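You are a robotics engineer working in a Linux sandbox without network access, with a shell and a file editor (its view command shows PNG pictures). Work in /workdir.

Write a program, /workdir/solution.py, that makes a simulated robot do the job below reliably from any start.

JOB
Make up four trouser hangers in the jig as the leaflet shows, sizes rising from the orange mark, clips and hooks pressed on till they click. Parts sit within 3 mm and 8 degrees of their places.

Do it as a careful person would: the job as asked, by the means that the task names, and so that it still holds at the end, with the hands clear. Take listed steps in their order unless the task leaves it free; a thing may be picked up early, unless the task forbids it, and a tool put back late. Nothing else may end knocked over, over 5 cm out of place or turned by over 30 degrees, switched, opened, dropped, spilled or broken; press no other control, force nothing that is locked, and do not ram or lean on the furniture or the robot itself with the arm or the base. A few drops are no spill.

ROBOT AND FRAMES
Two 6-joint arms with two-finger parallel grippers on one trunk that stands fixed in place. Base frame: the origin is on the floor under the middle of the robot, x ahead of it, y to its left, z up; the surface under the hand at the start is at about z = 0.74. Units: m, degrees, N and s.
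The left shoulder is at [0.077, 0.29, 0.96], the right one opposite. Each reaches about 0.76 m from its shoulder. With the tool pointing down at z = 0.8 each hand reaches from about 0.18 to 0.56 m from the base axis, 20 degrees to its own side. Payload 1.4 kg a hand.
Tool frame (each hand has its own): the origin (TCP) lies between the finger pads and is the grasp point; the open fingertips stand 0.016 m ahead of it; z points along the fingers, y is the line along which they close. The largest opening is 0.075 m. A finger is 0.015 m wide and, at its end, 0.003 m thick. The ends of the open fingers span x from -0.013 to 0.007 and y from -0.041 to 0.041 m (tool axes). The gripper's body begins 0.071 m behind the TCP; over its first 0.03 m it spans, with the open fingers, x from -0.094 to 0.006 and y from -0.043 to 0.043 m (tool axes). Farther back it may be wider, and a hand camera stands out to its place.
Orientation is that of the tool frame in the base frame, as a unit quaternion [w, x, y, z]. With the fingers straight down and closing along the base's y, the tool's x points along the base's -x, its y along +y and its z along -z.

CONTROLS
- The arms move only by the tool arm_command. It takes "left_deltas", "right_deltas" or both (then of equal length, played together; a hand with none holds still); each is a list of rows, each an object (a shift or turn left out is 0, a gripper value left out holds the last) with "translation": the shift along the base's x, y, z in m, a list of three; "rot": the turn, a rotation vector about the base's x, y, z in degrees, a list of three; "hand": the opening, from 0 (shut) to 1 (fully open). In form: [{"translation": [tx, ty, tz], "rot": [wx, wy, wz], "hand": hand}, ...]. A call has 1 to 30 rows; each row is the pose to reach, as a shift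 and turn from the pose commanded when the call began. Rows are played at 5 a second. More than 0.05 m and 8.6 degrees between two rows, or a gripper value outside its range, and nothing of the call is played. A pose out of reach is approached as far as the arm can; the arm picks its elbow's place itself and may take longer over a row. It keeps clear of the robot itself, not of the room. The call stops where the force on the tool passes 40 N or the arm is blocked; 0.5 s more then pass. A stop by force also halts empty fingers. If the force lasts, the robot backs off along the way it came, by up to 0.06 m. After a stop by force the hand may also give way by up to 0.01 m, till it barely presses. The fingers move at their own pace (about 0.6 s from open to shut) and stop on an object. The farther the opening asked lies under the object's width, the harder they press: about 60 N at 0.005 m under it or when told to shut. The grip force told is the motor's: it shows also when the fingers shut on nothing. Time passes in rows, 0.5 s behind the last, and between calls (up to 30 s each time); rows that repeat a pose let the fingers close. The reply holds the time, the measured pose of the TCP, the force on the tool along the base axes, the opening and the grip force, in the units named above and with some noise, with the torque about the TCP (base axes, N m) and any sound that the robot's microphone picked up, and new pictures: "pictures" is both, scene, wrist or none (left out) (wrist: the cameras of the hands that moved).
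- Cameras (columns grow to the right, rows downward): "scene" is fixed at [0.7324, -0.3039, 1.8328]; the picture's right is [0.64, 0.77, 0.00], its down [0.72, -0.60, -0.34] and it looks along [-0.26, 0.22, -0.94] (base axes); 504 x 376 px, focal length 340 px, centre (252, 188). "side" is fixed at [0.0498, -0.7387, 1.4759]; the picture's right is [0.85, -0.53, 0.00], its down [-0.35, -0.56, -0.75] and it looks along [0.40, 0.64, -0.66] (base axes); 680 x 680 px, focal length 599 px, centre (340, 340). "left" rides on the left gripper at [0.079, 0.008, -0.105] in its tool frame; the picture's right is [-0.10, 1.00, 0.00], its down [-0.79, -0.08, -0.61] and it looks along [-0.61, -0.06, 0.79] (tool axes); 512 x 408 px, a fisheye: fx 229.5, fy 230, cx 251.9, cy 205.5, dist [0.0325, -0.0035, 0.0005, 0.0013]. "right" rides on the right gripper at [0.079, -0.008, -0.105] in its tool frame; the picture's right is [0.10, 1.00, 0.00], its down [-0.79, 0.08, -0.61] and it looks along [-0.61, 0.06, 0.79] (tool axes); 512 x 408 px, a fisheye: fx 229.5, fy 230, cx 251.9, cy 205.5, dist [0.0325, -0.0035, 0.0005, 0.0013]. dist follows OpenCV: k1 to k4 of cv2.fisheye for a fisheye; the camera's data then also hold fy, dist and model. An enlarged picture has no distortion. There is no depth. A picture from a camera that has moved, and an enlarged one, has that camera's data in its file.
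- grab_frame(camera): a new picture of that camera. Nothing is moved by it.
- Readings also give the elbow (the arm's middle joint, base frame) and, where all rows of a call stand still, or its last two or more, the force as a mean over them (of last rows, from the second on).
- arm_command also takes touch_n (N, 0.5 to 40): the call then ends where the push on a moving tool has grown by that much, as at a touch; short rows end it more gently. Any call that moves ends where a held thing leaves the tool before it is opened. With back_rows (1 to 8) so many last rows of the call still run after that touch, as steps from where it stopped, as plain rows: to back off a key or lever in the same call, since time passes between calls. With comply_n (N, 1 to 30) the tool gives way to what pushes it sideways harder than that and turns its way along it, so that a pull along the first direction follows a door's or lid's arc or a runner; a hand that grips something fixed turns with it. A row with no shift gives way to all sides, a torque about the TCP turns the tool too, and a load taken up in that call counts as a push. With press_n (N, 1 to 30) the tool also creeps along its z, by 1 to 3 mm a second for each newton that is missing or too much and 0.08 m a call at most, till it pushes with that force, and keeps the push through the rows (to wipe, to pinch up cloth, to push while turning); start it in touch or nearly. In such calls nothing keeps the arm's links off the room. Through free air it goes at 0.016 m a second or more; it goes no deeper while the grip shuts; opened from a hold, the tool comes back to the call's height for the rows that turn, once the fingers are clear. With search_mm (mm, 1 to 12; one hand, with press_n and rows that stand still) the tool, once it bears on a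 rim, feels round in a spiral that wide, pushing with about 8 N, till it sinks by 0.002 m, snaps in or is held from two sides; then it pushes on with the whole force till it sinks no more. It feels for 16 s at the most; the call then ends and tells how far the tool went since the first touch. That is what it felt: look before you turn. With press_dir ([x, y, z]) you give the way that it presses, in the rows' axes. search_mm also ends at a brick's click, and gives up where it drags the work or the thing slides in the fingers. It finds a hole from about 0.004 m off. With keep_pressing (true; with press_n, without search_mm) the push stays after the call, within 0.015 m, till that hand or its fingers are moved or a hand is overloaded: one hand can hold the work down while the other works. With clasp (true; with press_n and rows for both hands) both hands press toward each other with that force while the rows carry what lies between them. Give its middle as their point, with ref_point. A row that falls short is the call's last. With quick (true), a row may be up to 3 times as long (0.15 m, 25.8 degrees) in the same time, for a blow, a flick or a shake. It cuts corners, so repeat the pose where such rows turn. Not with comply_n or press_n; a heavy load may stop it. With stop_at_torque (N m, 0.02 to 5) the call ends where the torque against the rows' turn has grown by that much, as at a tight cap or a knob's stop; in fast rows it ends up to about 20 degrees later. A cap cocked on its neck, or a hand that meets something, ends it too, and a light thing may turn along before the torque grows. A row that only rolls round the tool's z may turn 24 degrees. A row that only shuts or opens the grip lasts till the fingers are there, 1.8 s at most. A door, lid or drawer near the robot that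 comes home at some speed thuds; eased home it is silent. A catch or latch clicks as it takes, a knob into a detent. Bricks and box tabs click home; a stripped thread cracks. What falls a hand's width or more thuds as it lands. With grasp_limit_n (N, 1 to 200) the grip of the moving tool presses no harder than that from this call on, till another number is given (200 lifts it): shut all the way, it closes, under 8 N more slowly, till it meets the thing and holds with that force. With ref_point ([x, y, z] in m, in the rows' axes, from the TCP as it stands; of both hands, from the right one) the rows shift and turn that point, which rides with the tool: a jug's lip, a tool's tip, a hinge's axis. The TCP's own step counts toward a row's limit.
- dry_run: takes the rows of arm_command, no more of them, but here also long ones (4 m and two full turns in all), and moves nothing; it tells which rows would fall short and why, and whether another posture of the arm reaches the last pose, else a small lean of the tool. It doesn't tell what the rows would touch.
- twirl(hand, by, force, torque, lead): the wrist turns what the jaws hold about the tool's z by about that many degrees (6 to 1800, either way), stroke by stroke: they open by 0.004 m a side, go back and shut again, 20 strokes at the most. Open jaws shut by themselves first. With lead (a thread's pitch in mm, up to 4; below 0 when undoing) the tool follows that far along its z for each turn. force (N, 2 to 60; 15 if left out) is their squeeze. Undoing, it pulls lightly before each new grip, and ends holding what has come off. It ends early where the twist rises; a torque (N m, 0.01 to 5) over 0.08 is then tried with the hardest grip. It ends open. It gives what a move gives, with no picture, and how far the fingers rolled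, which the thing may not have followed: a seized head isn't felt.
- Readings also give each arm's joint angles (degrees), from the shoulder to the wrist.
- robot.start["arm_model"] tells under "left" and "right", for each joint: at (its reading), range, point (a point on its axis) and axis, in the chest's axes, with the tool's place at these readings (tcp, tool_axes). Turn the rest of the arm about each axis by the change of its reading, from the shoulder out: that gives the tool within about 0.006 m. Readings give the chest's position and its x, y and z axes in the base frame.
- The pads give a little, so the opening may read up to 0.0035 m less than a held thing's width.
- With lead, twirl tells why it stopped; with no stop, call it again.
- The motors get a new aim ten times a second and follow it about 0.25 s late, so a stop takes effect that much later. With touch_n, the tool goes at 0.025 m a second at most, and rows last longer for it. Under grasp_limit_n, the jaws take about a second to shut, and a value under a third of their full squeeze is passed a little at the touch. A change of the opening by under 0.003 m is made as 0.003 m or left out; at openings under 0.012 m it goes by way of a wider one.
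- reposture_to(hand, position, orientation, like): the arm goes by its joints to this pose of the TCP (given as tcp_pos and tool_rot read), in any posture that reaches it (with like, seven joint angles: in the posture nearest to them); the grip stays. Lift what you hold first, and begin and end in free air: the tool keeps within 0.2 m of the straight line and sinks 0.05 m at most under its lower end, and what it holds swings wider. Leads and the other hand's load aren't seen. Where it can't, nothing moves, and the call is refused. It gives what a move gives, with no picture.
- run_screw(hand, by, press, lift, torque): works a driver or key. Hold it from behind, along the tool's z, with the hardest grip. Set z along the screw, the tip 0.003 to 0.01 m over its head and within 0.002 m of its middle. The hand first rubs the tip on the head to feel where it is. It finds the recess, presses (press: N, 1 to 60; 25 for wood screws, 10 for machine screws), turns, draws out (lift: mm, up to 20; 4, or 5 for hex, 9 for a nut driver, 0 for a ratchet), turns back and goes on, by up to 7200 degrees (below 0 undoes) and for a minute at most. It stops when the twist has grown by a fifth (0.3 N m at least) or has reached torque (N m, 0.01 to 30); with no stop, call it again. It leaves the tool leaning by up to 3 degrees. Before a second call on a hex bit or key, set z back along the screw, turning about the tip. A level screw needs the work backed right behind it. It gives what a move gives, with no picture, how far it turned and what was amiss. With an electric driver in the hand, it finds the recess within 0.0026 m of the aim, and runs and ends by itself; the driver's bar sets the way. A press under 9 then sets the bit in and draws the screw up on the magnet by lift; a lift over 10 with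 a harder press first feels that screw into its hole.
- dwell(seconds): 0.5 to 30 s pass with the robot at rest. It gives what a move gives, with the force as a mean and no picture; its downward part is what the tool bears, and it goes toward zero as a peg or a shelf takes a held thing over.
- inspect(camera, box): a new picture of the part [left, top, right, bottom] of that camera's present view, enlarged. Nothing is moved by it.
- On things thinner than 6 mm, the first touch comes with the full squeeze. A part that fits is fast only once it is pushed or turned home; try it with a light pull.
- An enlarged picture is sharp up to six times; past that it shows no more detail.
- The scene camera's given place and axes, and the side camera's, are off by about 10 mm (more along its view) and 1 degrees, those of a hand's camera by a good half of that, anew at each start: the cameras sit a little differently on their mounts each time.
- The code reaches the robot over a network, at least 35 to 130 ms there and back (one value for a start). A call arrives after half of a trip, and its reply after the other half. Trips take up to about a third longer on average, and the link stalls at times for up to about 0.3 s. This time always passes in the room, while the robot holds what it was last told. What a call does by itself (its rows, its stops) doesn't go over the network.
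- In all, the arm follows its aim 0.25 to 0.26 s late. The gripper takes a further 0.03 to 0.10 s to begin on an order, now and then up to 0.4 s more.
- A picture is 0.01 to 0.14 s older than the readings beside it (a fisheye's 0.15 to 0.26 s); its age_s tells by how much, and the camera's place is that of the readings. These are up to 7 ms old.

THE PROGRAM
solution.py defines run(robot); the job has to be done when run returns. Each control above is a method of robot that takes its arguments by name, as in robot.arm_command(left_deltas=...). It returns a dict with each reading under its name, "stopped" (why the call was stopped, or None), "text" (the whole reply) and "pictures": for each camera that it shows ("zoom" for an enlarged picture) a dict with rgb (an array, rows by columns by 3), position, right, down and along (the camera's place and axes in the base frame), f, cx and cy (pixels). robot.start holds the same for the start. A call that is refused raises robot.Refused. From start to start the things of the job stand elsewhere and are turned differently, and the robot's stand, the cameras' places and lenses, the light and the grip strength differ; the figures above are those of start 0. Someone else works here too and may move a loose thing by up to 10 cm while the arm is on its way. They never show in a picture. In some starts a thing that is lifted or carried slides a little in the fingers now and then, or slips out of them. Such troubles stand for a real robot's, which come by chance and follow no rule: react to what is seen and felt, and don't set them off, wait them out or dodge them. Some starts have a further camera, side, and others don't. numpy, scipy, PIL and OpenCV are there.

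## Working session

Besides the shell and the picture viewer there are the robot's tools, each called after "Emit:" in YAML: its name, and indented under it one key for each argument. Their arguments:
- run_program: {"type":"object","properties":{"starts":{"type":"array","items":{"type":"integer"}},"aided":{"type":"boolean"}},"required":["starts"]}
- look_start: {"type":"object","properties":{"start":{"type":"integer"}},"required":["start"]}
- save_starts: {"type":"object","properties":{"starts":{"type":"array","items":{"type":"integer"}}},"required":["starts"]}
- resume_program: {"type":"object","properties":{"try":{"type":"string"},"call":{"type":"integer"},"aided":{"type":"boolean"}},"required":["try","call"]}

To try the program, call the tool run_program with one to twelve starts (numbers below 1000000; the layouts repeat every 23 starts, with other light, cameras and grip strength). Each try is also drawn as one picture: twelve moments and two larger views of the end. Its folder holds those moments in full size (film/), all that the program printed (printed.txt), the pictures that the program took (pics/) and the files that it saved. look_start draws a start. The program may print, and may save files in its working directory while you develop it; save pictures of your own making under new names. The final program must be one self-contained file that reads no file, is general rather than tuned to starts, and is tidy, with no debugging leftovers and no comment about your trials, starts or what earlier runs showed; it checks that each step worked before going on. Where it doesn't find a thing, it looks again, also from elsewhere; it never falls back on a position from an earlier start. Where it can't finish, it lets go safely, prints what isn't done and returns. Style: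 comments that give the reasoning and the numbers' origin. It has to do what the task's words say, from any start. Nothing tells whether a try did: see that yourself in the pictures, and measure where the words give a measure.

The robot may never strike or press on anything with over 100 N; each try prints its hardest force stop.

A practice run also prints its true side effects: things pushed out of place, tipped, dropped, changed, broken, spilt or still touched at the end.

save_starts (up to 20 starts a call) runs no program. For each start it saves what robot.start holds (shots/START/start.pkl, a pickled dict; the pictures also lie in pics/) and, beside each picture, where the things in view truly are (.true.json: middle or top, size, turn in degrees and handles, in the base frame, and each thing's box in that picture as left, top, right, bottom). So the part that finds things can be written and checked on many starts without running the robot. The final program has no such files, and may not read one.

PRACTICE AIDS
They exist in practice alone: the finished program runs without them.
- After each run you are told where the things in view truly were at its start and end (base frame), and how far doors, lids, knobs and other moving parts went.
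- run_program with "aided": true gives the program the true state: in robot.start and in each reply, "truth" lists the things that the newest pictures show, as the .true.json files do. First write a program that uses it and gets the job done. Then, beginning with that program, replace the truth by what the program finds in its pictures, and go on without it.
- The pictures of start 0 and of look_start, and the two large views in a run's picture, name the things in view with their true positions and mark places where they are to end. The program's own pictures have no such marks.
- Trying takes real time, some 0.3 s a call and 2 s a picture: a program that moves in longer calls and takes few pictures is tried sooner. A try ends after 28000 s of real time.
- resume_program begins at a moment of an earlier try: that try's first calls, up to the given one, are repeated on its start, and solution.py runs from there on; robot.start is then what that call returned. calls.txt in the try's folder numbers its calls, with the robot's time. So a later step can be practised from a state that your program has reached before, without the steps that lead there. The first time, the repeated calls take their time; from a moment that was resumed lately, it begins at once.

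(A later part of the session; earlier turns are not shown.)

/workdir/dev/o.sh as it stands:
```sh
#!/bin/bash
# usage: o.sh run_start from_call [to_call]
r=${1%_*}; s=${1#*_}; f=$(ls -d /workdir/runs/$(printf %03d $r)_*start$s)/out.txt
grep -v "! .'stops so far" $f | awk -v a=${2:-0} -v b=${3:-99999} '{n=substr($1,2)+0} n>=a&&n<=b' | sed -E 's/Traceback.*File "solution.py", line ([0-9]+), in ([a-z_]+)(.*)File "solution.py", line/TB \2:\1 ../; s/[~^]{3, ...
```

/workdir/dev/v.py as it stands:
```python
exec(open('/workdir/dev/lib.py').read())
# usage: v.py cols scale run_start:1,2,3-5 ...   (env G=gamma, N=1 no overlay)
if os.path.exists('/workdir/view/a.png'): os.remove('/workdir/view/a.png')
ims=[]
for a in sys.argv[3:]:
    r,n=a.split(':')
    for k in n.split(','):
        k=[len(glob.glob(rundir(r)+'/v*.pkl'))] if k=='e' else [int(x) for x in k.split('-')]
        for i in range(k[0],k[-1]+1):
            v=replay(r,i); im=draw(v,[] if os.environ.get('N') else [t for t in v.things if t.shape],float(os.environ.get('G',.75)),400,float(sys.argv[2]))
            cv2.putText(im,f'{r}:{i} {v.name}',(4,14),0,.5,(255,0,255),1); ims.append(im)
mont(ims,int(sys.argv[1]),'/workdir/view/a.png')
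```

```bash
cd /workdir; W=135 dev/o.sh 34_138 186 262 | head -48; python3 dev/v.py 4 0.75 34_138:50,51,52,53,54,56,62,e
```

```text
c188 p48 held clip [60 55] [-0.6 1.3 0.2] [0.1 0.3 -0.3]
c188 p49 step fit 2.2 L hold[0 0 45] w22 y0 l44 t0
c190 p49 jig left 0.79 [0.3 -1.2 1 -0.4 -0.3 -0.4] 6
c191 p50 held clip [66 62] [-0.4 0 0.2] [-0 -0.3 0.1]
c192 p51 target bar [39 47] [-2.2 -3.6 1.2] [0.2 1.7 0.2]
c198 p52 hop [0 0 0] [1.2 0.7 0.1] -5.8 [0.5 0.3 0.7]
c199 p52 down [1.6 0 10.2 -0.2 -0.2 0.1] [1.2 -1.3 0.5]
c202 p52 check_seat clip [60 59] [0.1 -1.5 3.3] [8.5 0.8 -1.5]
c205 p53 examine clip [65 34] [0.2 1.1 -0.8] at [90.4 74.6 48.9] [0 -0.1 1] 14.6
c205 p54 seated 2.5 [8.1 0.2 -1.3]
c205 p54 TROUBLE the left clip 4 is not well seated check_seat<fit
c210 p54 examine clip [59 37] [0.9 -2.2 1.3] at [91.3 72.4 50.2] [-0 -0.1 1] 15.9
c210 p55 route fit 14.0 R hold[0 0 45] w22 y0 l55 t-7
c213 p55 pre clip [64 64] [-1.7 1.7 -0.5] [-0.1 0.2 0.1]
c218 p56 closed 0.0 0.022 [-0.9 -0.4 -0.3 0 -0.1 -0.1] [-1.4 -0.5 0.9]
c218 p56 TROUBLE the fingers did not close on the part as planned close_on<pick<take_up
c224 p56 NOTE leaning 20 48
c224 p56 examine clip [20 7] [1.5 0.2 2.8] at [91.1 74.3 52.5] [-0.2 0.3 -0.9] 18.3
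c224 p57 route pass 9.7 R hold[0 0 10] w22 y2 l50 t15
c227 p57 pre clip [3 31] [0 0 0] [0 0 0]
c229 p58 NOTE leaning 34 59
c229 p58 examine clip [29 34] [-3.3 -7.1 10.4] at [87.7 67.2 62.9] [-0.5 0.2 -0.9] 29.2
c229 p59 TROUBLE a clip is hard to see pick<take_up
c234 p59 NOTE leaning 5 44
c234 p59 examine clip [5 7] [-0.2 -4 3.6] at [87.5 63.2 66.5] [-0.2 -0.3 0.9] 31.0
c234 p60 route fit 9.0 L hold[0 0 45] w22 y-11 l55 t19
c236 p60 pre clip [3 3] [0 0 0] [0 0 0]
c238 p61 examine clip [45 36] [0.7 -0.7 0.9] at [88.1 62.5 67.5] [-0.2 -0.3 0.9] 31.9
c238 p62 TROUBLE a clip is hard to see pick<take_up
c240 p62 NOTE afresh
c243 p62 NOTE leaning 45 50
c243 p62 examine bar [45] [-3.4 -3.3 -0.3] at [86.6 -3.2 50.7] [0 -0 1] 33.8
c243 p63 NOTE bar off 4.7 [-1.2 -0.4 2.4]
c245 p63 examine bar [46] [0.6 -0.5 0.1] at [87.2 -3.8 50.8] [0 -0 1] 34.9
c245 p64 NOTE bar off 4.7 [-0.7 -0.6 2.1]
c245 p64 === bar 4
c247 p64 NOTE leaning 38 40
c247 p64 examine bar [38] [0.5 -0.1 0.6] at [87.7 -3.9 51.4] [0 -0 1] 36.1
c247 p65 TROUBLE a bar is not where it was take_up
c251 p65 candidate bar 0.66
c253 p65 examine bar [81 84] [-0 7.3 0.5] at [36.1 14.1 15.1] [0 -0 1] -4.7
c255 p66 examine bar [72 93] [-3.2 -5.7 -0.1] at [32.9 8.4 15.1] [-0 0 1] -0.9
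c255 p67 TROUBLE no hand can take a bar as it lies take_up
c259 p67 examine bar [84 90] [0.8 8.4 -0.3] at [33.8 16.7 14.7] [0 -0 1] -2.0
c259 p68 TROUBLE no hand can take a bar as it lies take_up
```

View /workdir/view/a.png

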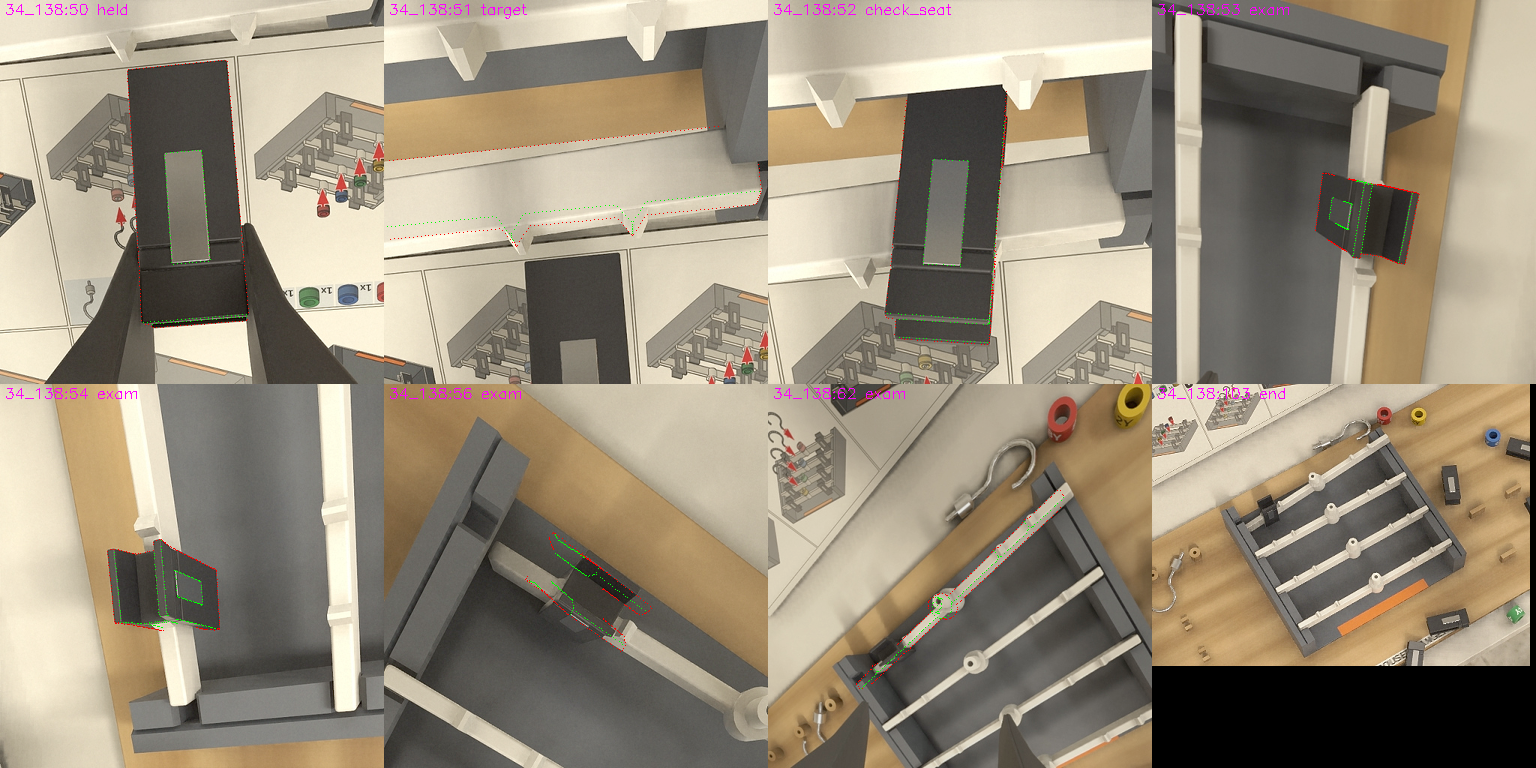

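```bash
cd /workdir; wc -l src/*.py; cat src/job.py src/main.py
```

```text
   246 src/arm.py
   339 src/cell.py
   249 src/fit.py
   200 src/job.py
   156 src/kin.py
   376 src/main.py
    81 src/parts.py
   355 src/plan.py
   171 src/route.py
   328 src/survey.py
  2501 total

# ---------------------------------------------------------------- handling the parts
class Lost(Trouble):
    """A part is not where it was thought to be."""

    def __init__(self, part, how):
        super().__init__(f'a {part.kind.name} {how}')
        self.part = part


def refit(view, part):
    """Fit a part within its doubt or, if clearly better, within three times as much. Tells whether it is seen."""
    near, far = (Part(part.kind, part.T, part.cov * wider).match(view) for wider in (1, 9))
    winner = far if far.score > max(near.score + 0.05, 0.42) else near
    say('fit', part.kind.name, np.round([100 * near.score, 100 * far.score]), (winner.centre() - part.centre()) * 1000, pose_error(winner.T, part.T)[3:] / DEG, tag=1); shot(view, [winner], None)  #D
    part.score = winner.score
    if part.score > 0.3:
        part.adopt(winner, view)
    return part.score > 0.3


def pointing_at(point, yaws, leans):
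    return np.concatenate([pose(rz(yaw * DEG) @ DOWN, point) @ leans for yaw in yaws])


class Handler(Cell):
    def __init__(self, robot):
        super().__init__(robot)
        self.failed = []

    def way_out(self, arm, T, opening, length=0.045):
        """The shift by which an open hand at T gets clear with the most room; it also comes in that way."""
        space, back, options = self.space(), -T[:3, 2], [(1, 0.02 * UP)]
        level = unit(back * [1, 1, 0] + 0.3 * T[:3, 0] * [1, 1, 0])
        ways = UP + back, UP, back, back - T[:3, 0], 0.2 * UP + level, 0.2 * UP - level
        for cost, way in enumerate(map(unit, ways)):
            end = shifted(T, length * way)
            if arm.ease(end) > 0 and berth(arm.side, arm.posture(end)) > -0.002:
                room = min(space.room(shifted(T, share * length * way), opening) for share in (0.15, 0.3, 0.5, 0.75, 1))
                free = space.gaps(hand_points(end, opening)).min()
                options.append((0.0001 * cost - min(room, 0.002) - 0.1 * min(free, 0.015), length * way))
        return min(options, key=lambda o: o[0])[1]

    def watch(self, arm, part):
        """Refit a part to a new picture of a hand camera, taking the camera's place as right."""
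        view = arm.look(apply(part.T, part.shape.corners), 0.012)
        view.screens += self.screens(arm, part)
        return refit(view, part)

    def carried(self, arm):
        arm.load.T = arm.tool() @ inv(arm.held.grip)
        return arm.load

    def check_grip(self, arm, mm=2.0, degrees=4.0):
        """Is the part still in the fingers, and how does it sit?"""
        part = self.carried(arm)
        part.doubt((mm, 0.5, mm), degrees, arm.tool()[:3, :3], apply(arm.tool(), PINCH))
        if arm.get('finger_gap') < 0.0008:
            arm.load = None
            raise Lost(part, 'has left the fingers')
        if not self.watch(arm, part) or part.score < 0.38:
            self.find_in_fingers(arm, part)
        if part.score < 0.3:
            self.set_down_unseen(arm)
            raise Lost(part, 'could not be made out in the fingers')
        arm.held.grip = inv(part.T) @ arm.tool()

    def find_in_fingers(self, arm, part):
        """Try every way that a part can have swung about the pinch, rolled between the pads or slid down."""
        pinch, axes = apply(arm.tool(), PINCH), arm.tool()[:3, :3]
        about = [axes[:, 1]] + [part.T[:3, :3] @ arm.held.hold.axis] * arm.held.hold.round
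        poses = [turned(part.T, rot(axis * angle * DEG), pinch) for axis in about for angle in range(-120, 121, 12)]
        poses += [shifted(part.T, -down * (UP - axes[2, 1] * axes[:, 1])) for down in (0.005, 0.01, 0.015)]
        view = arm.look(np.vstack([apply(T, part.kind.coarse[::9]) for T in poses]), 0.005)
        view.screens += self.screens(arm, part)
        tries = [Part(part.kind, T) for T in poses]
        for each in tries:
            each.doubt((2.5, 0.7, 2.5), 7, axes, pinch)
            each.match(view)

        def worth(each):
            # Among so many tries some fit other edges by chance, most easily where little of the part would show.
            swing = norm(pose_error(each.T, part.T)[3:]) / DEG
            return each.score - 0.002 * swing - 0.3 * view.hidden(apply(each.T, part.kind.coarse[::3])).mean()

        winner = max(tries, key=worth)
        say('NOTE swung', round(100 * winner.score), round(100 * worth(winner)), pose_error(winner.T, part.T) * U); shot(view, [winner], 'swung')  #D
        if winner.score > 0.38 and worth(winner) > part.score + 0.04:
            part.adopt(winner, view)

    def set_down_unseen(self, arm):
        """Let go of a part, however it hangs, low over the freest spot of the board."""
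        space, options = self.space(), []
        for spot, cost in zip(*free_spots(space, [arm], 0.1)):
            tools = pointing_at(spot + 0.03 * UP, range(-90, 91, 30), LEANS[6:14])
            costs = cost + awkwardness(arm, tools) + norm(tools - arm.tool(), axis=(1, 2))
            options += zip(costs, tools)
        for _, T in sorted(options, key=lambda o: o[0]):
            if space.room(T, 0.04) > 0.004 and space.arm_room(arm, T) > 0.005:
                break
        else:
            raise Trouble('there is no free spot to lay a part on')
        self.travel(arm, arm.joints_for(shifted(T, 0.08 * UP)))
        with contextlib.suppress(Trouble):
            arm.line(T, touch_n=8)
        self.let_go(arm, arm.get('finger_gap') + 0.02)

    def close_on(self, part, grasp, T):
        arm = grasp.arm
        if arm.reach(T):
            arm.settle(T, 0.0011, 2)
        if norm(pose_error(arm.tool(), T)[:3]) > 0.004:
            raise Trouble('the hand did not get to its grasp')
        # A hard squeeze would roll a curved wire over.
        gap = arm.close(13 if grasp.hold.width < 0.005 and grasp.hold.round else 50)
        say('closed', gap, grasp.hold.width, pose_error(arm.tool(), T) * U, arm.get('wrist_force'))  #D
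        # The pads give by up to 3.5 mm.
        if not max(grasp.hold.width - 0.0045, 0.0008) < gap < grasp.hold.width + 0.003:
            raise Trouble('the fingers did not close on the part as planned')
        arm.load, arm.held = part, grasp

    def pick(self, part, grasp):
        arm, planned = grasp.arm, part.T
        self.failed.append(grasp)
        self.travel(arm, arm.joints_for(shifted(grasp.T, self.way_out(arm, grasp.T, grasp.opening))), grasp.opening)
        part.doubt((1.5, 1.5, 0.8), 0.7 if part.kind is BARS else 1.5)
        # Behind the robot's plate, or white on white at a grazing angle, the view from above has to do.
        unseen = in_sight(arm.camera()[:3, 3], part.centre()) and not self.watch(arm, part)
        if unseen and (part.score < 0.15 or part.troubles < 2):
            if self.examine(part):
                raise Trouble(f'a {part.kind.name} is hard to see')
            raise Lost(part, 'is not where it was')
        if part.T[:3, 2] @ planned[:3, 2] < 0.95:
            self.failed.pop()
            raise Trouble(f'a {part.kind.name} lies otherwise than was thought')
        moved, stands = part.T @ inv(planned), abs(planned[2, :3] @ grasp.hold.axis) > 0.9
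        yaw = 0 if grasp.hold.round and stands else math.atan2(moved[1, 0], moved[0, 0])
        change = pose_error(pose(rz(yaw) @ grasp.T[:3, :3], apply(moved, grasp.T[:3, 3])), grasp.T)
        # At the end of its reach the hand follows the part only as far as it can.
        share = next((share for share in (1, 0.7, 0.35) if arm.ease(nudged(grasp.T, share * change)) > -1), 0)
        self.close_on(part, grasp, nudged(grasp.T, share * change))
        arm.line(shifted(arm.tool(), (0.035 if in_sight(arm.camera()[:3, 3], part.centre()) else 0.12) * UP))
        self.check_grip(arm, 2, 1.5 if part.kind is BARS else 4)
        self.failed.pop()

    def hand_over(self, giver, step):
        grasp, taker, part = step.grasp, step.grasp.arm, giver.load
        self.failed.append(grasp)
        self.travel(giver, giver.joints_for(step.place @ giver.held.grip))
        self.travel(taker, taker.joints_for(self.carried(giver).T @ backed(grasp.grip, 0.035)), grasp.opening)
        part.doubt(2.5, 2)
        if not self.watch(taker, part) or part.score < 0.36:
            raise Trouble('the part is not seen in the other hand')
        self.close_on(part, grasp, part.T @ grasp.grip)
        giver.load = None
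        giver.grip(giver.held.hold.width + 0.012)
        giver.line(backed(giver.tool(), 0.04))
        self.check_grip(taker)
        self.failed.pop()

    def let_go(self, arm, opening):
        self.carried(arm)
        arm.load = None
        arm.grip(opening)
        with contextlib.suppress(Trouble):
            arm.line(shifted(arm.tool(), self.way_out(arm, arm.tool(), opening)))

    def lay_down(self, arm, step):
        part = arm.load
        self.travel(arm, arm.joints_for(shifted(step.grasp.T, 0.035 * UP)))
        arm.reach(step.grasp.T)
        self.let_go(arm, step.grasp.opening)
        part.T = come_to_rest(part.kind, part.T, self.jig)

    def recover(self, trouble):
        """After a step has gone wrong: free the empty hands, see what the others hold, and find what is lost."""
        lost = [trouble.part] if isinstance(trouble, Lost) else []
        for arm in self.arms:
            if arm.load:
                try:
                    self.check_grip(arm)
                except Lost as loss:
                    lost.append(loss.part)
        for arm in self.arms:
            if not arm.load:
                self.back_off(arm)
        for part in lost:
            self.parts.remove(part)
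            self.search(part.centre())

    def back_off(self, arm):
        """Take an empty hand out from among things."""
        other = self.other(arm)
        opening = arm.get('finger_gap') + 0.01 * (arm.get('grip_force') > 5)
        arm.grip(opening)
        if other.load and norm(arm.tool()[:3, 3] - other.tool()[:3, 3]) < 0.15:
            arm.line(backed(arm.tool(), 0.035 if arm.ease(backed(arm.tool(), 0.035)) > 0 else 0))
        elif self.space().gaps(hand_points(arm.tool(), opening)).min() < 0.008:
            arm.line(shifted(arm.tool(), self.way_out(arm, arm.tool(), opening)))


# ---------------------------------------------------------------- the job
class Entry:
    """How a kind of part goes into its seat.

    At `mouth` mm above the seat it would strike a rim if it were off, and at `drop` mm the hand stops lowering it.
    `doubt` is how far off the aim may be and `catch` how much the fit forgives: across and along the bar (mm),
    and about the upright (degrees). It may go in turned by `askew` degrees about the jig's axes.
    The hand that brings it has to be able to `push` with so many newtons, and aims anew after so many `tries`.
    """

    def __init__(self, mouth, drop, doubt, catch, askew, push=5, tries=6, clicks=False):
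        self.mouth, self.drop, self.askew, self.push = mouth / 1000, drop / 1000, np.array(askew) * DEG, push
        self.hover, self.tries, self.clicks = self.mouth - self.drop + 0.012, tries, clicks
        self.doubt, self.catch = (np.array(v) * [0.001, 0.001, DEG] for v in (doubt, catch))


BARS.entry = Entry(12, 0, (1.2, 1.5, 1.2), (2, 2, 1), (1, 4, 0))
# The fingers would stand on the bar's bumps, so a clip slides the last 10 mm by itself.
CLIPS.entry = Entry(41, 10, (2.2, 0, 0), (1.8, 9, 9), (5, 2.5, 1.5), clicks=True)
HOOKS.entry = Entry(14, 1.5, (1.3, 1.6, 0), (1.1, 1.1, 90), (2.5, 2.5, 4.5), push=40, tries=16, clicks=True)
for each in MARKERS:
    each.entry = Entry(17, 2.5, (1.3, 1.3, 0), (1, 1, 90), (3, 3, 0))


class Seat:
    """A place in the jig (mm in its frame), and the part that has been fitted there."""

    def __init__(self, name, kind, jig, place, bar=None):
        self.name, self.kind, self.bar, self.part, self.steps = name, kind, bar, None, 0
        self.T = jig @ pose(None, np.array(place) / 1000)

    def offset(self, part):
        """How far a part's middle is from its place (m), and how it is turned."""
        T = nearest(self.T @ self.kind.twins, part.T)
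        turn = pose_error(part.T, T)[3:] * [1, 1, self.kind not in MARKERS]
        return norm(part.centre() - apply(T, self.kind.centre)), turn

    def holds(self, part):
        """The job allows 3 mm and 8 degrees; the pictures add up to 2 mm, and an unpressed clip stands 1 mm high."""
        distance, turn = self.offset(part)
        # The slots let a bar turn by 0.2 degrees and shift by 1 mm: one that shows much more has an end out.
        if self.kind is BARS and (distance > 0.004 or abs(turn[2]) > 0.8 * DEG):
            return False
        return distance < 0.005 and norm(turn) < 7 * DEG


def seats_of(jig):
    """All seats in the leaflet's order. Within a step the far hanger comes first, as the hands lean toward the robot.

    The orange mark is at the jig's near edge; the sizes are yellow 2Y, green 4Y, blue 6Y and red 8Y.
    """
    slots = {4: 90, 3: 30, 2: -30, 1: -90}
    bars = {n: Seat(f'bar {n}', BARS, jig, (x, 0, 40)) for n, x in slots.items()}
    clips = [Seat(f'{side} clip {n}', CLIPS, jig, (x, y, 17.5), bars[n])
             for side, y in (('left', 75), ('right', -75)) for n, x in slots.items()]
    markers = [Seat(MARKERS[n - 1].name, MARKERS[n - 1], jig, (x, 0, 61), bars[n]) for n, x in slots.items()]
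    hooks = [Seat(f'hook {n}', HOOKS, jig, (x, 0, 64), bars[n]) for n, x in slots.items()]
    return [*bars.values(), *clips, *markers, *hooks]


class Job(Handler):
    def __init__(self, robot):
        super().__init__(robot)
        self.seats = []

    def loose(self):
        return [p for p in self.parts if all(p is not seat.part for seat in self.seats)]

    def next_seat(self, kind):
        return min((seat for seat in self.seats if seat.kind is kind), key=lambda seat: bool(seat.part))

    def route(self, part, seat):
        goal = shifted(seat.T, part.kind.entry.drop * UP)
        return Route(self.arms, part, goal, self.space(part), self.failed, self.dice)

    def pick_cost(self, part, space):
        return min((g.cost for arm in self.arms for g in best(grasps(arm, part.kind, part.T, space), 4)), default=20)

    def choose(self, seat):
        """The loose part for a seat: one that lies in its way, else the easiest."""
        def cost(part):
            return self.pick_cost(part, self.space(part)) + 2 * part.troubles - 100 * (seat.offset(part)[0] < 0.03)

        for _ in range(3):
            choice = [p for p in self.loose() if p.kind is seat.kind]
            if choice:
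                return min(choice, key=cost)
            self.search()
        raise DeadEnd(f'no {seat.kind.name} is to be found')

    def take_up(self, part, seat, must_lay=False):
        """Look at a part and pick it up so that it can go on to its seat, unless it is there after all."""
        part.troubles += 1
        if not self.examine(part):
            raise Lost(part, 'is not where it was')
        if seat.holds(part) and not part.kind.entry.clicks:
            seat.part, part.T = part, seat.T
            return
        step = self.route(part, seat).first_grasp(part.T, must_lay=must_lay)
        if not step.what:
            raise Trouble(f'no hand can take a {part.kind.name} as it lies')
        say('route', step.what, round(step.cost, 1), desc(step.grasp))  #D
        self.pick(part, step.grasp)
        part.troubles -= 1

    def bring_out(self):
        """Move parts out from behind the jig that could not be reached over the hangers later."""
        for part in self.loose():
            own = [seat for seat in self.seats if seat.kind is part.kind]
            later = Space(self.jig, [Part(seat.kind, seat.T) for seat in self.seats[:self.seats.index(own[-1])]], part)
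            cost = self.pick_cost(part, later)
            behind = cost == 20 and abs(apply(inv(self.jig), part.centre())[1]) < 0.2
            if behind or (cost > 4 and self.pick_cost(part, Space(self.jig, [], part)) < cost - 1.5):
                say('=== bring out', part.kind.name, round(cost, 1))  #D
                for _ in range(3):
                    try:
                        if not self.holder():
                            self.take_up(part, own[0], must_lay=True)
                        self.put_aside(self.holder())
                        break
                    except Trouble as trouble:
                        self.cope(trouble)
                        if part not in self.parts:
                            break

    def put_aside(self, arm):
        part = arm.load
        step = self.route(part, self.next_seat(part.kind)).by_table(arm.held)
        if not step.what:
            self.set_down_unseen(arm)
            raise Lost(part, 'had to be let go anyhow')
        self.lay_down(arm, step)

    def holder(self):
        return next((arm for arm in self.arms if arm.load), None)

    def cope(self, trouble):
        for _ in range(3):
            say('TROUBLE', trouble, tag=2)  #D
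            try:
                return self.recover(trouble)
            except Trouble as more:
                trouble = more

    def fill_seats(self):
        """Take step after step, each from what is seen and felt then, until every seat has its part."""
        last, setbacks = None, 0
        while seat := next((s for s in self.seats if not s.part), None):
            if seat is not last:
                say('===', seat.name)  #D
                self.failed.clear()
            last = seat
            seat.steps += 1
            if seat.steps > 40:
                raise DeadEnd(f'the {seat.name} could not be fitted')
            try:
                self.advance(seat, setbacks > 3)
                setbacks = 0
            except Trouble as trouble:
                self.cope(trouble)
                setbacks += 1

    def advance(self, seat, afresh):
        """One step. After setbacks in a row something is not as thought, so the part and its bar are seen `afresh`."""
        dump(self, seat)  #D
        arm = self.holder()
        if afresh and (arm or seat.bar):
            say('NOTE afresh')  #D
            if arm:
                self.put_aside(arm)
            if seat.bar:
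                self.check_bar(seat.bar)
        elif not arm:
            self.take_up(self.choose(seat), seat)
        elif arm.load.kind is not seat.kind:
            self.put_aside(arm)
        else:
            step = self.route(arm.load, seat).next_step(arm.held)
            say('step', step.what, round(step.cost, 1), step.what and desc(step.grasp))  #D
            if step.what == 'fit':
                self.fit(arm, seat, step.grasp)
            elif step.what == 'pass':
                self.hand_over(arm, step)
            elif step.what == 'lay':
                self.lay_down(arm, step)
            else:
                self.put_aside(arm)

    def find_jig_again(self, arm):
        """The board lies loose on the table. Tells whether the jig is seen elsewhere, and moves the map with it."""
        view = arm.look(apply(self.jig, JIG_CORNERS), 0.03)
        view.screens += [self.carried(arm)]
        fixture = Thing(JIG, self.jig)
        for wider in (6, 1):
            fixture.cov = spread((2 * wider, 2 * wider, 1), (0.2, 0.2, 0.5 * wider))
            quality = Fit(fixture).observe(view, fixture, need=0.2, most=600)
        say('NOTE jig again', round(quality, 2), pose_error(fixture.T, self.jig) * U); shot(view, [fixture], 'again')  #D
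        if quality > 0.4:
            move = levelled(fixture.T, BOARD_TOP) @ inv(self.jig)
            self.jig = move @ self.jig
            for each in self.parts + self.seats:
                each.T = move @ each.T
        return quality > 0.4

    def aim(self, arm, seat, place):
        """The tool pose that puts the held part in its seat, turned as `place` is, from pictures taken just above."""
        part = self.carried(arm)
        view = self.sight_jig(arm, surprise=14) or self.sight_jig(arm, surprise=14)
        if not view and self.find_jig_again(arm):
            raise Trouble('the board has shifted')
        # What the calibration leaves over, in this posture, is made up for by moving the goal.
        here = arm.camera() @ inv(view.T) if view else np.eye(4)
        self.check_grip(arm, 1, 0.7 if part.kind is BARS else 1.5)
        mouth = apply(seat.T, part.kind.entry.mouth * UP)
        if seat.bar:
            # The marker hides the neck from a hook, but sits on it within 0.4 mm.
            marker = next(s for s in self.seats if s.bar is seat.bar and s.kind in MARKERS)
            under = marker if part.kind is HOOKS else seat.bar
            target = Part(under.kind, here @ under.T)
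            target.doubt((0.6, 0.9, 0.4), (0.1, 0.5, 0.15))
            reach = 0.035 if under.kind is BARS else 0.015
            view = arm.look(mouth + [[0, -reach, -0.015], [0, reach, -0.015], [0, 0, 0.005]], 0.012)
            view.screens += self.screens(arm, under.part)
            if not refit(view, target):
                under.part = None
                raise Trouble(f'the {under.name} is not seen in its seat')
            here = nearest([target.T, target.flipped()], under.T) @ inv(under.T)
        T = pose(place[:3, :3], seat.T[:3, 3] + apply(here, mouth) - mouth) @ arm.held.grip
        if norm(pose_error(T, arm.tool())[3:]) > 3.5 * DEG:
            raise Trouble(f'a {part.kind.name} has turned in the fingers')
        return T

    def thread(self, arm, T):
        """Lower the held part toward the tool pose T. If it meets a rim, lift it and try the likeliest spot left."""
        entry, goal = arm.load.kind.entry, T @ inv(arm.held.grip)
        spots = np.vstack([np.zeros(3), self.dice.normal(size=(400, 3)) * 1.3])
        # Large errors of aim are less rare than a bell curve has them.
        chances = (1 + (spots ** 2) @ (entry.doubt > 0) / 3) ** -2.5
        spots *= entry.doubt

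        def off():
            return pose_error(self.carried(arm).T, goal)

        for attempt in range(entry.tries):
            x, y, yaw = spots[np.argmax(chances)]
            aimed = nudged(goal, np.array([x, y, 0, 0, 0, yaw])) @ arm.held.grip
            above = shifted(aimed, (entry.mouth + 0.004) * UP)
            arm.line(above)
            arm.settle(above, entry.catch[0] / 2, 5)
            arm.line(shifted(aimed, entry.mouth * UP))
            tried, free = off()[[0, 1, 5]], arm.get('wrist_force')[2]
            if math.hypot(tried[0] - x, tried[1] - y) > 0.0045:
                raise Trouble(f'a {arm.load.kind.name} is kept off its seat')
            # Two steps: in a stiff posture 8 mm would push so hard on a rim that the part turns in the fingers.
            for _ in range(2):
                if arm.get('wrist_force')[2] < free + 4 or off()[2] < entry.mouth - 0.0025:
                    arm.line(shifted(arm.tool(), -0.004 * UP))
            say('hop', np.array([x * 1000, y * 1000, yaw / DEG]), tried * [1000, 1000, 57], round(1000 * (off()[2] - entry.mouth), 1), arm.get('wrist_force'))  #D
            # On a rim the arm's give lets the reading sink by 2 mm, with some 5 N.
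            if off()[2] > entry.mouth - 0.0045 and arm.load.kind in MARKERS and attempt % 2:
                arm.line(shifted(aimed, (entry.mouth - 0.001) * UP))
                arm.feel()
                say('felt', off() * U, arm.get('wrist_force'))  #D
            if off()[2] < entry.mouth - 0.0045:
                arm.reach(shifted(aimed, entry.drop * UP))
                say('down', off() * U, arm.get('wrist_force'))  #D
                if off()[2] < entry.drop + 0.004:
                    return
            # If the rim came early, the part hangs lower than was seen.
            early = np.clip(off()[2] - entry.mouth + 0.0006, 0, 0.003)
            goal = shifted(goal, early * UP)
            arm.line(shifted(above, (0.003 + early) * UP))
            if arm.load.kind is HOOKS:
                self.check_grip(arm, 0.4, 2)
            chances *= 1 - 0.97 * np.exp(-0.5 * (((spots - tried) / entry.catch) ** 2).sum(1) ** 2)
        raise Trouble(f'a {arm.load.kind.name} does not go in')

    def fit(self, arm, seat, grasp):
        part, entry, clicks = arm.load, seat.kind.entry, self.link.clicks
        self.failed.append(grasp)
        self.travel(arm, arm.joints_for(shifted(grasp.T, entry.hover * UP)))
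        self.thread(arm, self.aim(arm, seat, grasp.T @ inv(grasp.grip)))
        for _ in range(2 * (part.kind is HOOKS)):
            if self.link.clicks == clicks:
                arm.press(apply(inv(arm.held.grip), (0, 0, 0.018)))
        self.let_go(arm, grasp.opening)
        part.T = nearest(seat.T @ part.kind.twins, part.T)
        for attempt in range(4 if part.kind is CLIPS else 1):
            if self.link.clicks == clicks:
                self.check_seat(arm, seat, part)
                if part.kind is CLIPS:
                    arm = self.press_clip(arm, seat, attempt)
        if entry.clicks and self.link.clicks <= clicks:
            raise Trouble(f'the {seat.name} has not clicked')
        seat.part, part.T = part, seat.T

    def check_seat(self, arm, seat, part):
        part.doubt((1.2, 1.5, 1.5), (0.7, 1, 0.5) if part.kind is BARS else (2, 2, 4))
        if not (self.watch(arm, part) and seat.holds(part)) and not self.examine(part):
            raise Lost(part, 'is not in its seat')
        say('seated', round(1000 * seat.offset(part)[0], 1), seat.offset(part)[1] / DEG)  #D
        if not seat.holds(part):
            raise Trouble(f'the {seat.name} is not well seated')

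    def press_clip(self, last, seat, attempt):
        """Push a clip home with shut fingertips, which wedge between its two tabs. Tells which arm did it."""
        tip, others = np.array([0.001, 0, 0.016]), Space(self.jig, [s.part for s in self.seats if s.part])
        tools = pointing_at(apply(seat.T, (0, 0, 0.053)), range(-60, 61, 15), LEANS)
        tools, options = tools @ pose(None, -tip), []
        for arm in self.arms:
            costs = (awkwardness(arm, tools, 0) + 0.5 * np.abs(tools[:, 0, 1]) + 1.5 * (arm is not last)
                     + 0.3 * norm(tools - arm.tool(), axis=(1, 2)) + attempt * self.dice.random(len(tools)))
            options += [(cost, arm, T) for cost, T in zip(costs, tools) if np.isfinite(cost)]
        for _, arm, T in sorted(options, key=lambda o: o[0]):
            if others.room(T, 0) > 0 and may_push(arm, T, 45):
                break
        else:
            raise Trouble('there is no room to press a clip')
        touching = next(up for up in np.arange(0.015, -0.02, -0.0005)
                        if CLIPS.tree.query(hand_points(inv(seat.T) @ shifted(T, up * UP), 0))[0].min() < 0.0012)
        self.travel(arm, arm.joints_for(shifted(T, (touching + 0.018) * UP)), 0)
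        arm.settle(shifted(T, (touching + 0.006) * UP), 0.001)
        arm.line(shifted(T, (touching - 0.001) * UP))
        say('poke', round(touching * 1000, 1), desc(Grasp(arm, CLIPS.holds[0], T, 0, 0, 0)), arm.get('wrist_force'))  #D
        arm.press(tip)
        with contextlib.suppress(Trouble):
            arm.line(shifted(T, (touching + 0.025) * UP))
        return arm

    def check_bar(self, seat):
        """A bar that is no longer in its slots has to be fitted again. That is not decided on one look."""
        for _ in range(2):
            if self.examine(seat.part) and seat.holds(seat.part):
                say('bar ok', round(1000 * seat.offset(seat.part)[0], 1), seat.offset(seat.part)[1] / DEG)  #D
                seat.part.T = seat.T
                return
            say('NOTE bar off', round(1000 * seat.offset(seat.part)[0], 1), seat.offset(seat.part)[1] / DEG)  #D
        seat.part = None

    def hangers_in_place(self):
        """A last look at each bar. What has clicked is fast on it, and the hook keeps the marker on."""
        for seat in self.seats[:4]:
            with contextlib.suppress(Trouble):
                self.check_bar(seat)
        return all(seat.part for seat in self.seats)

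    def make_up(self):
        self.get_ready()
        self.seats = seats_of(self.jig)
        self.bring_out()
        self.fill_seats()
        while not self.hangers_in_place():
            self.fill_seats()

    def leave(self):
        """Lay down what is still held and draw both hands back."""
        for arm in self.arms * 2:
            try:
                if arm.load:
                    self.put_aside(arm)
                self.stand_by(arm)
            except Trouble as trouble:
                print(f'While drawing the {arm.side} hand back: {trouble}.')


def run(robot):
    job = Job(robot)
    try:
        job.make_up()
        print('Four hangers are made up.')
    except (Trouble, DeadEnd) as trouble:
        missing = ', '.join(seat.name for seat in job.seats if not seat.part) or 'all of the job'
        print(f'Stopped, as {trouble}. Not done: {missing}.')
    job.leave()
    final_look(job)  #D
```

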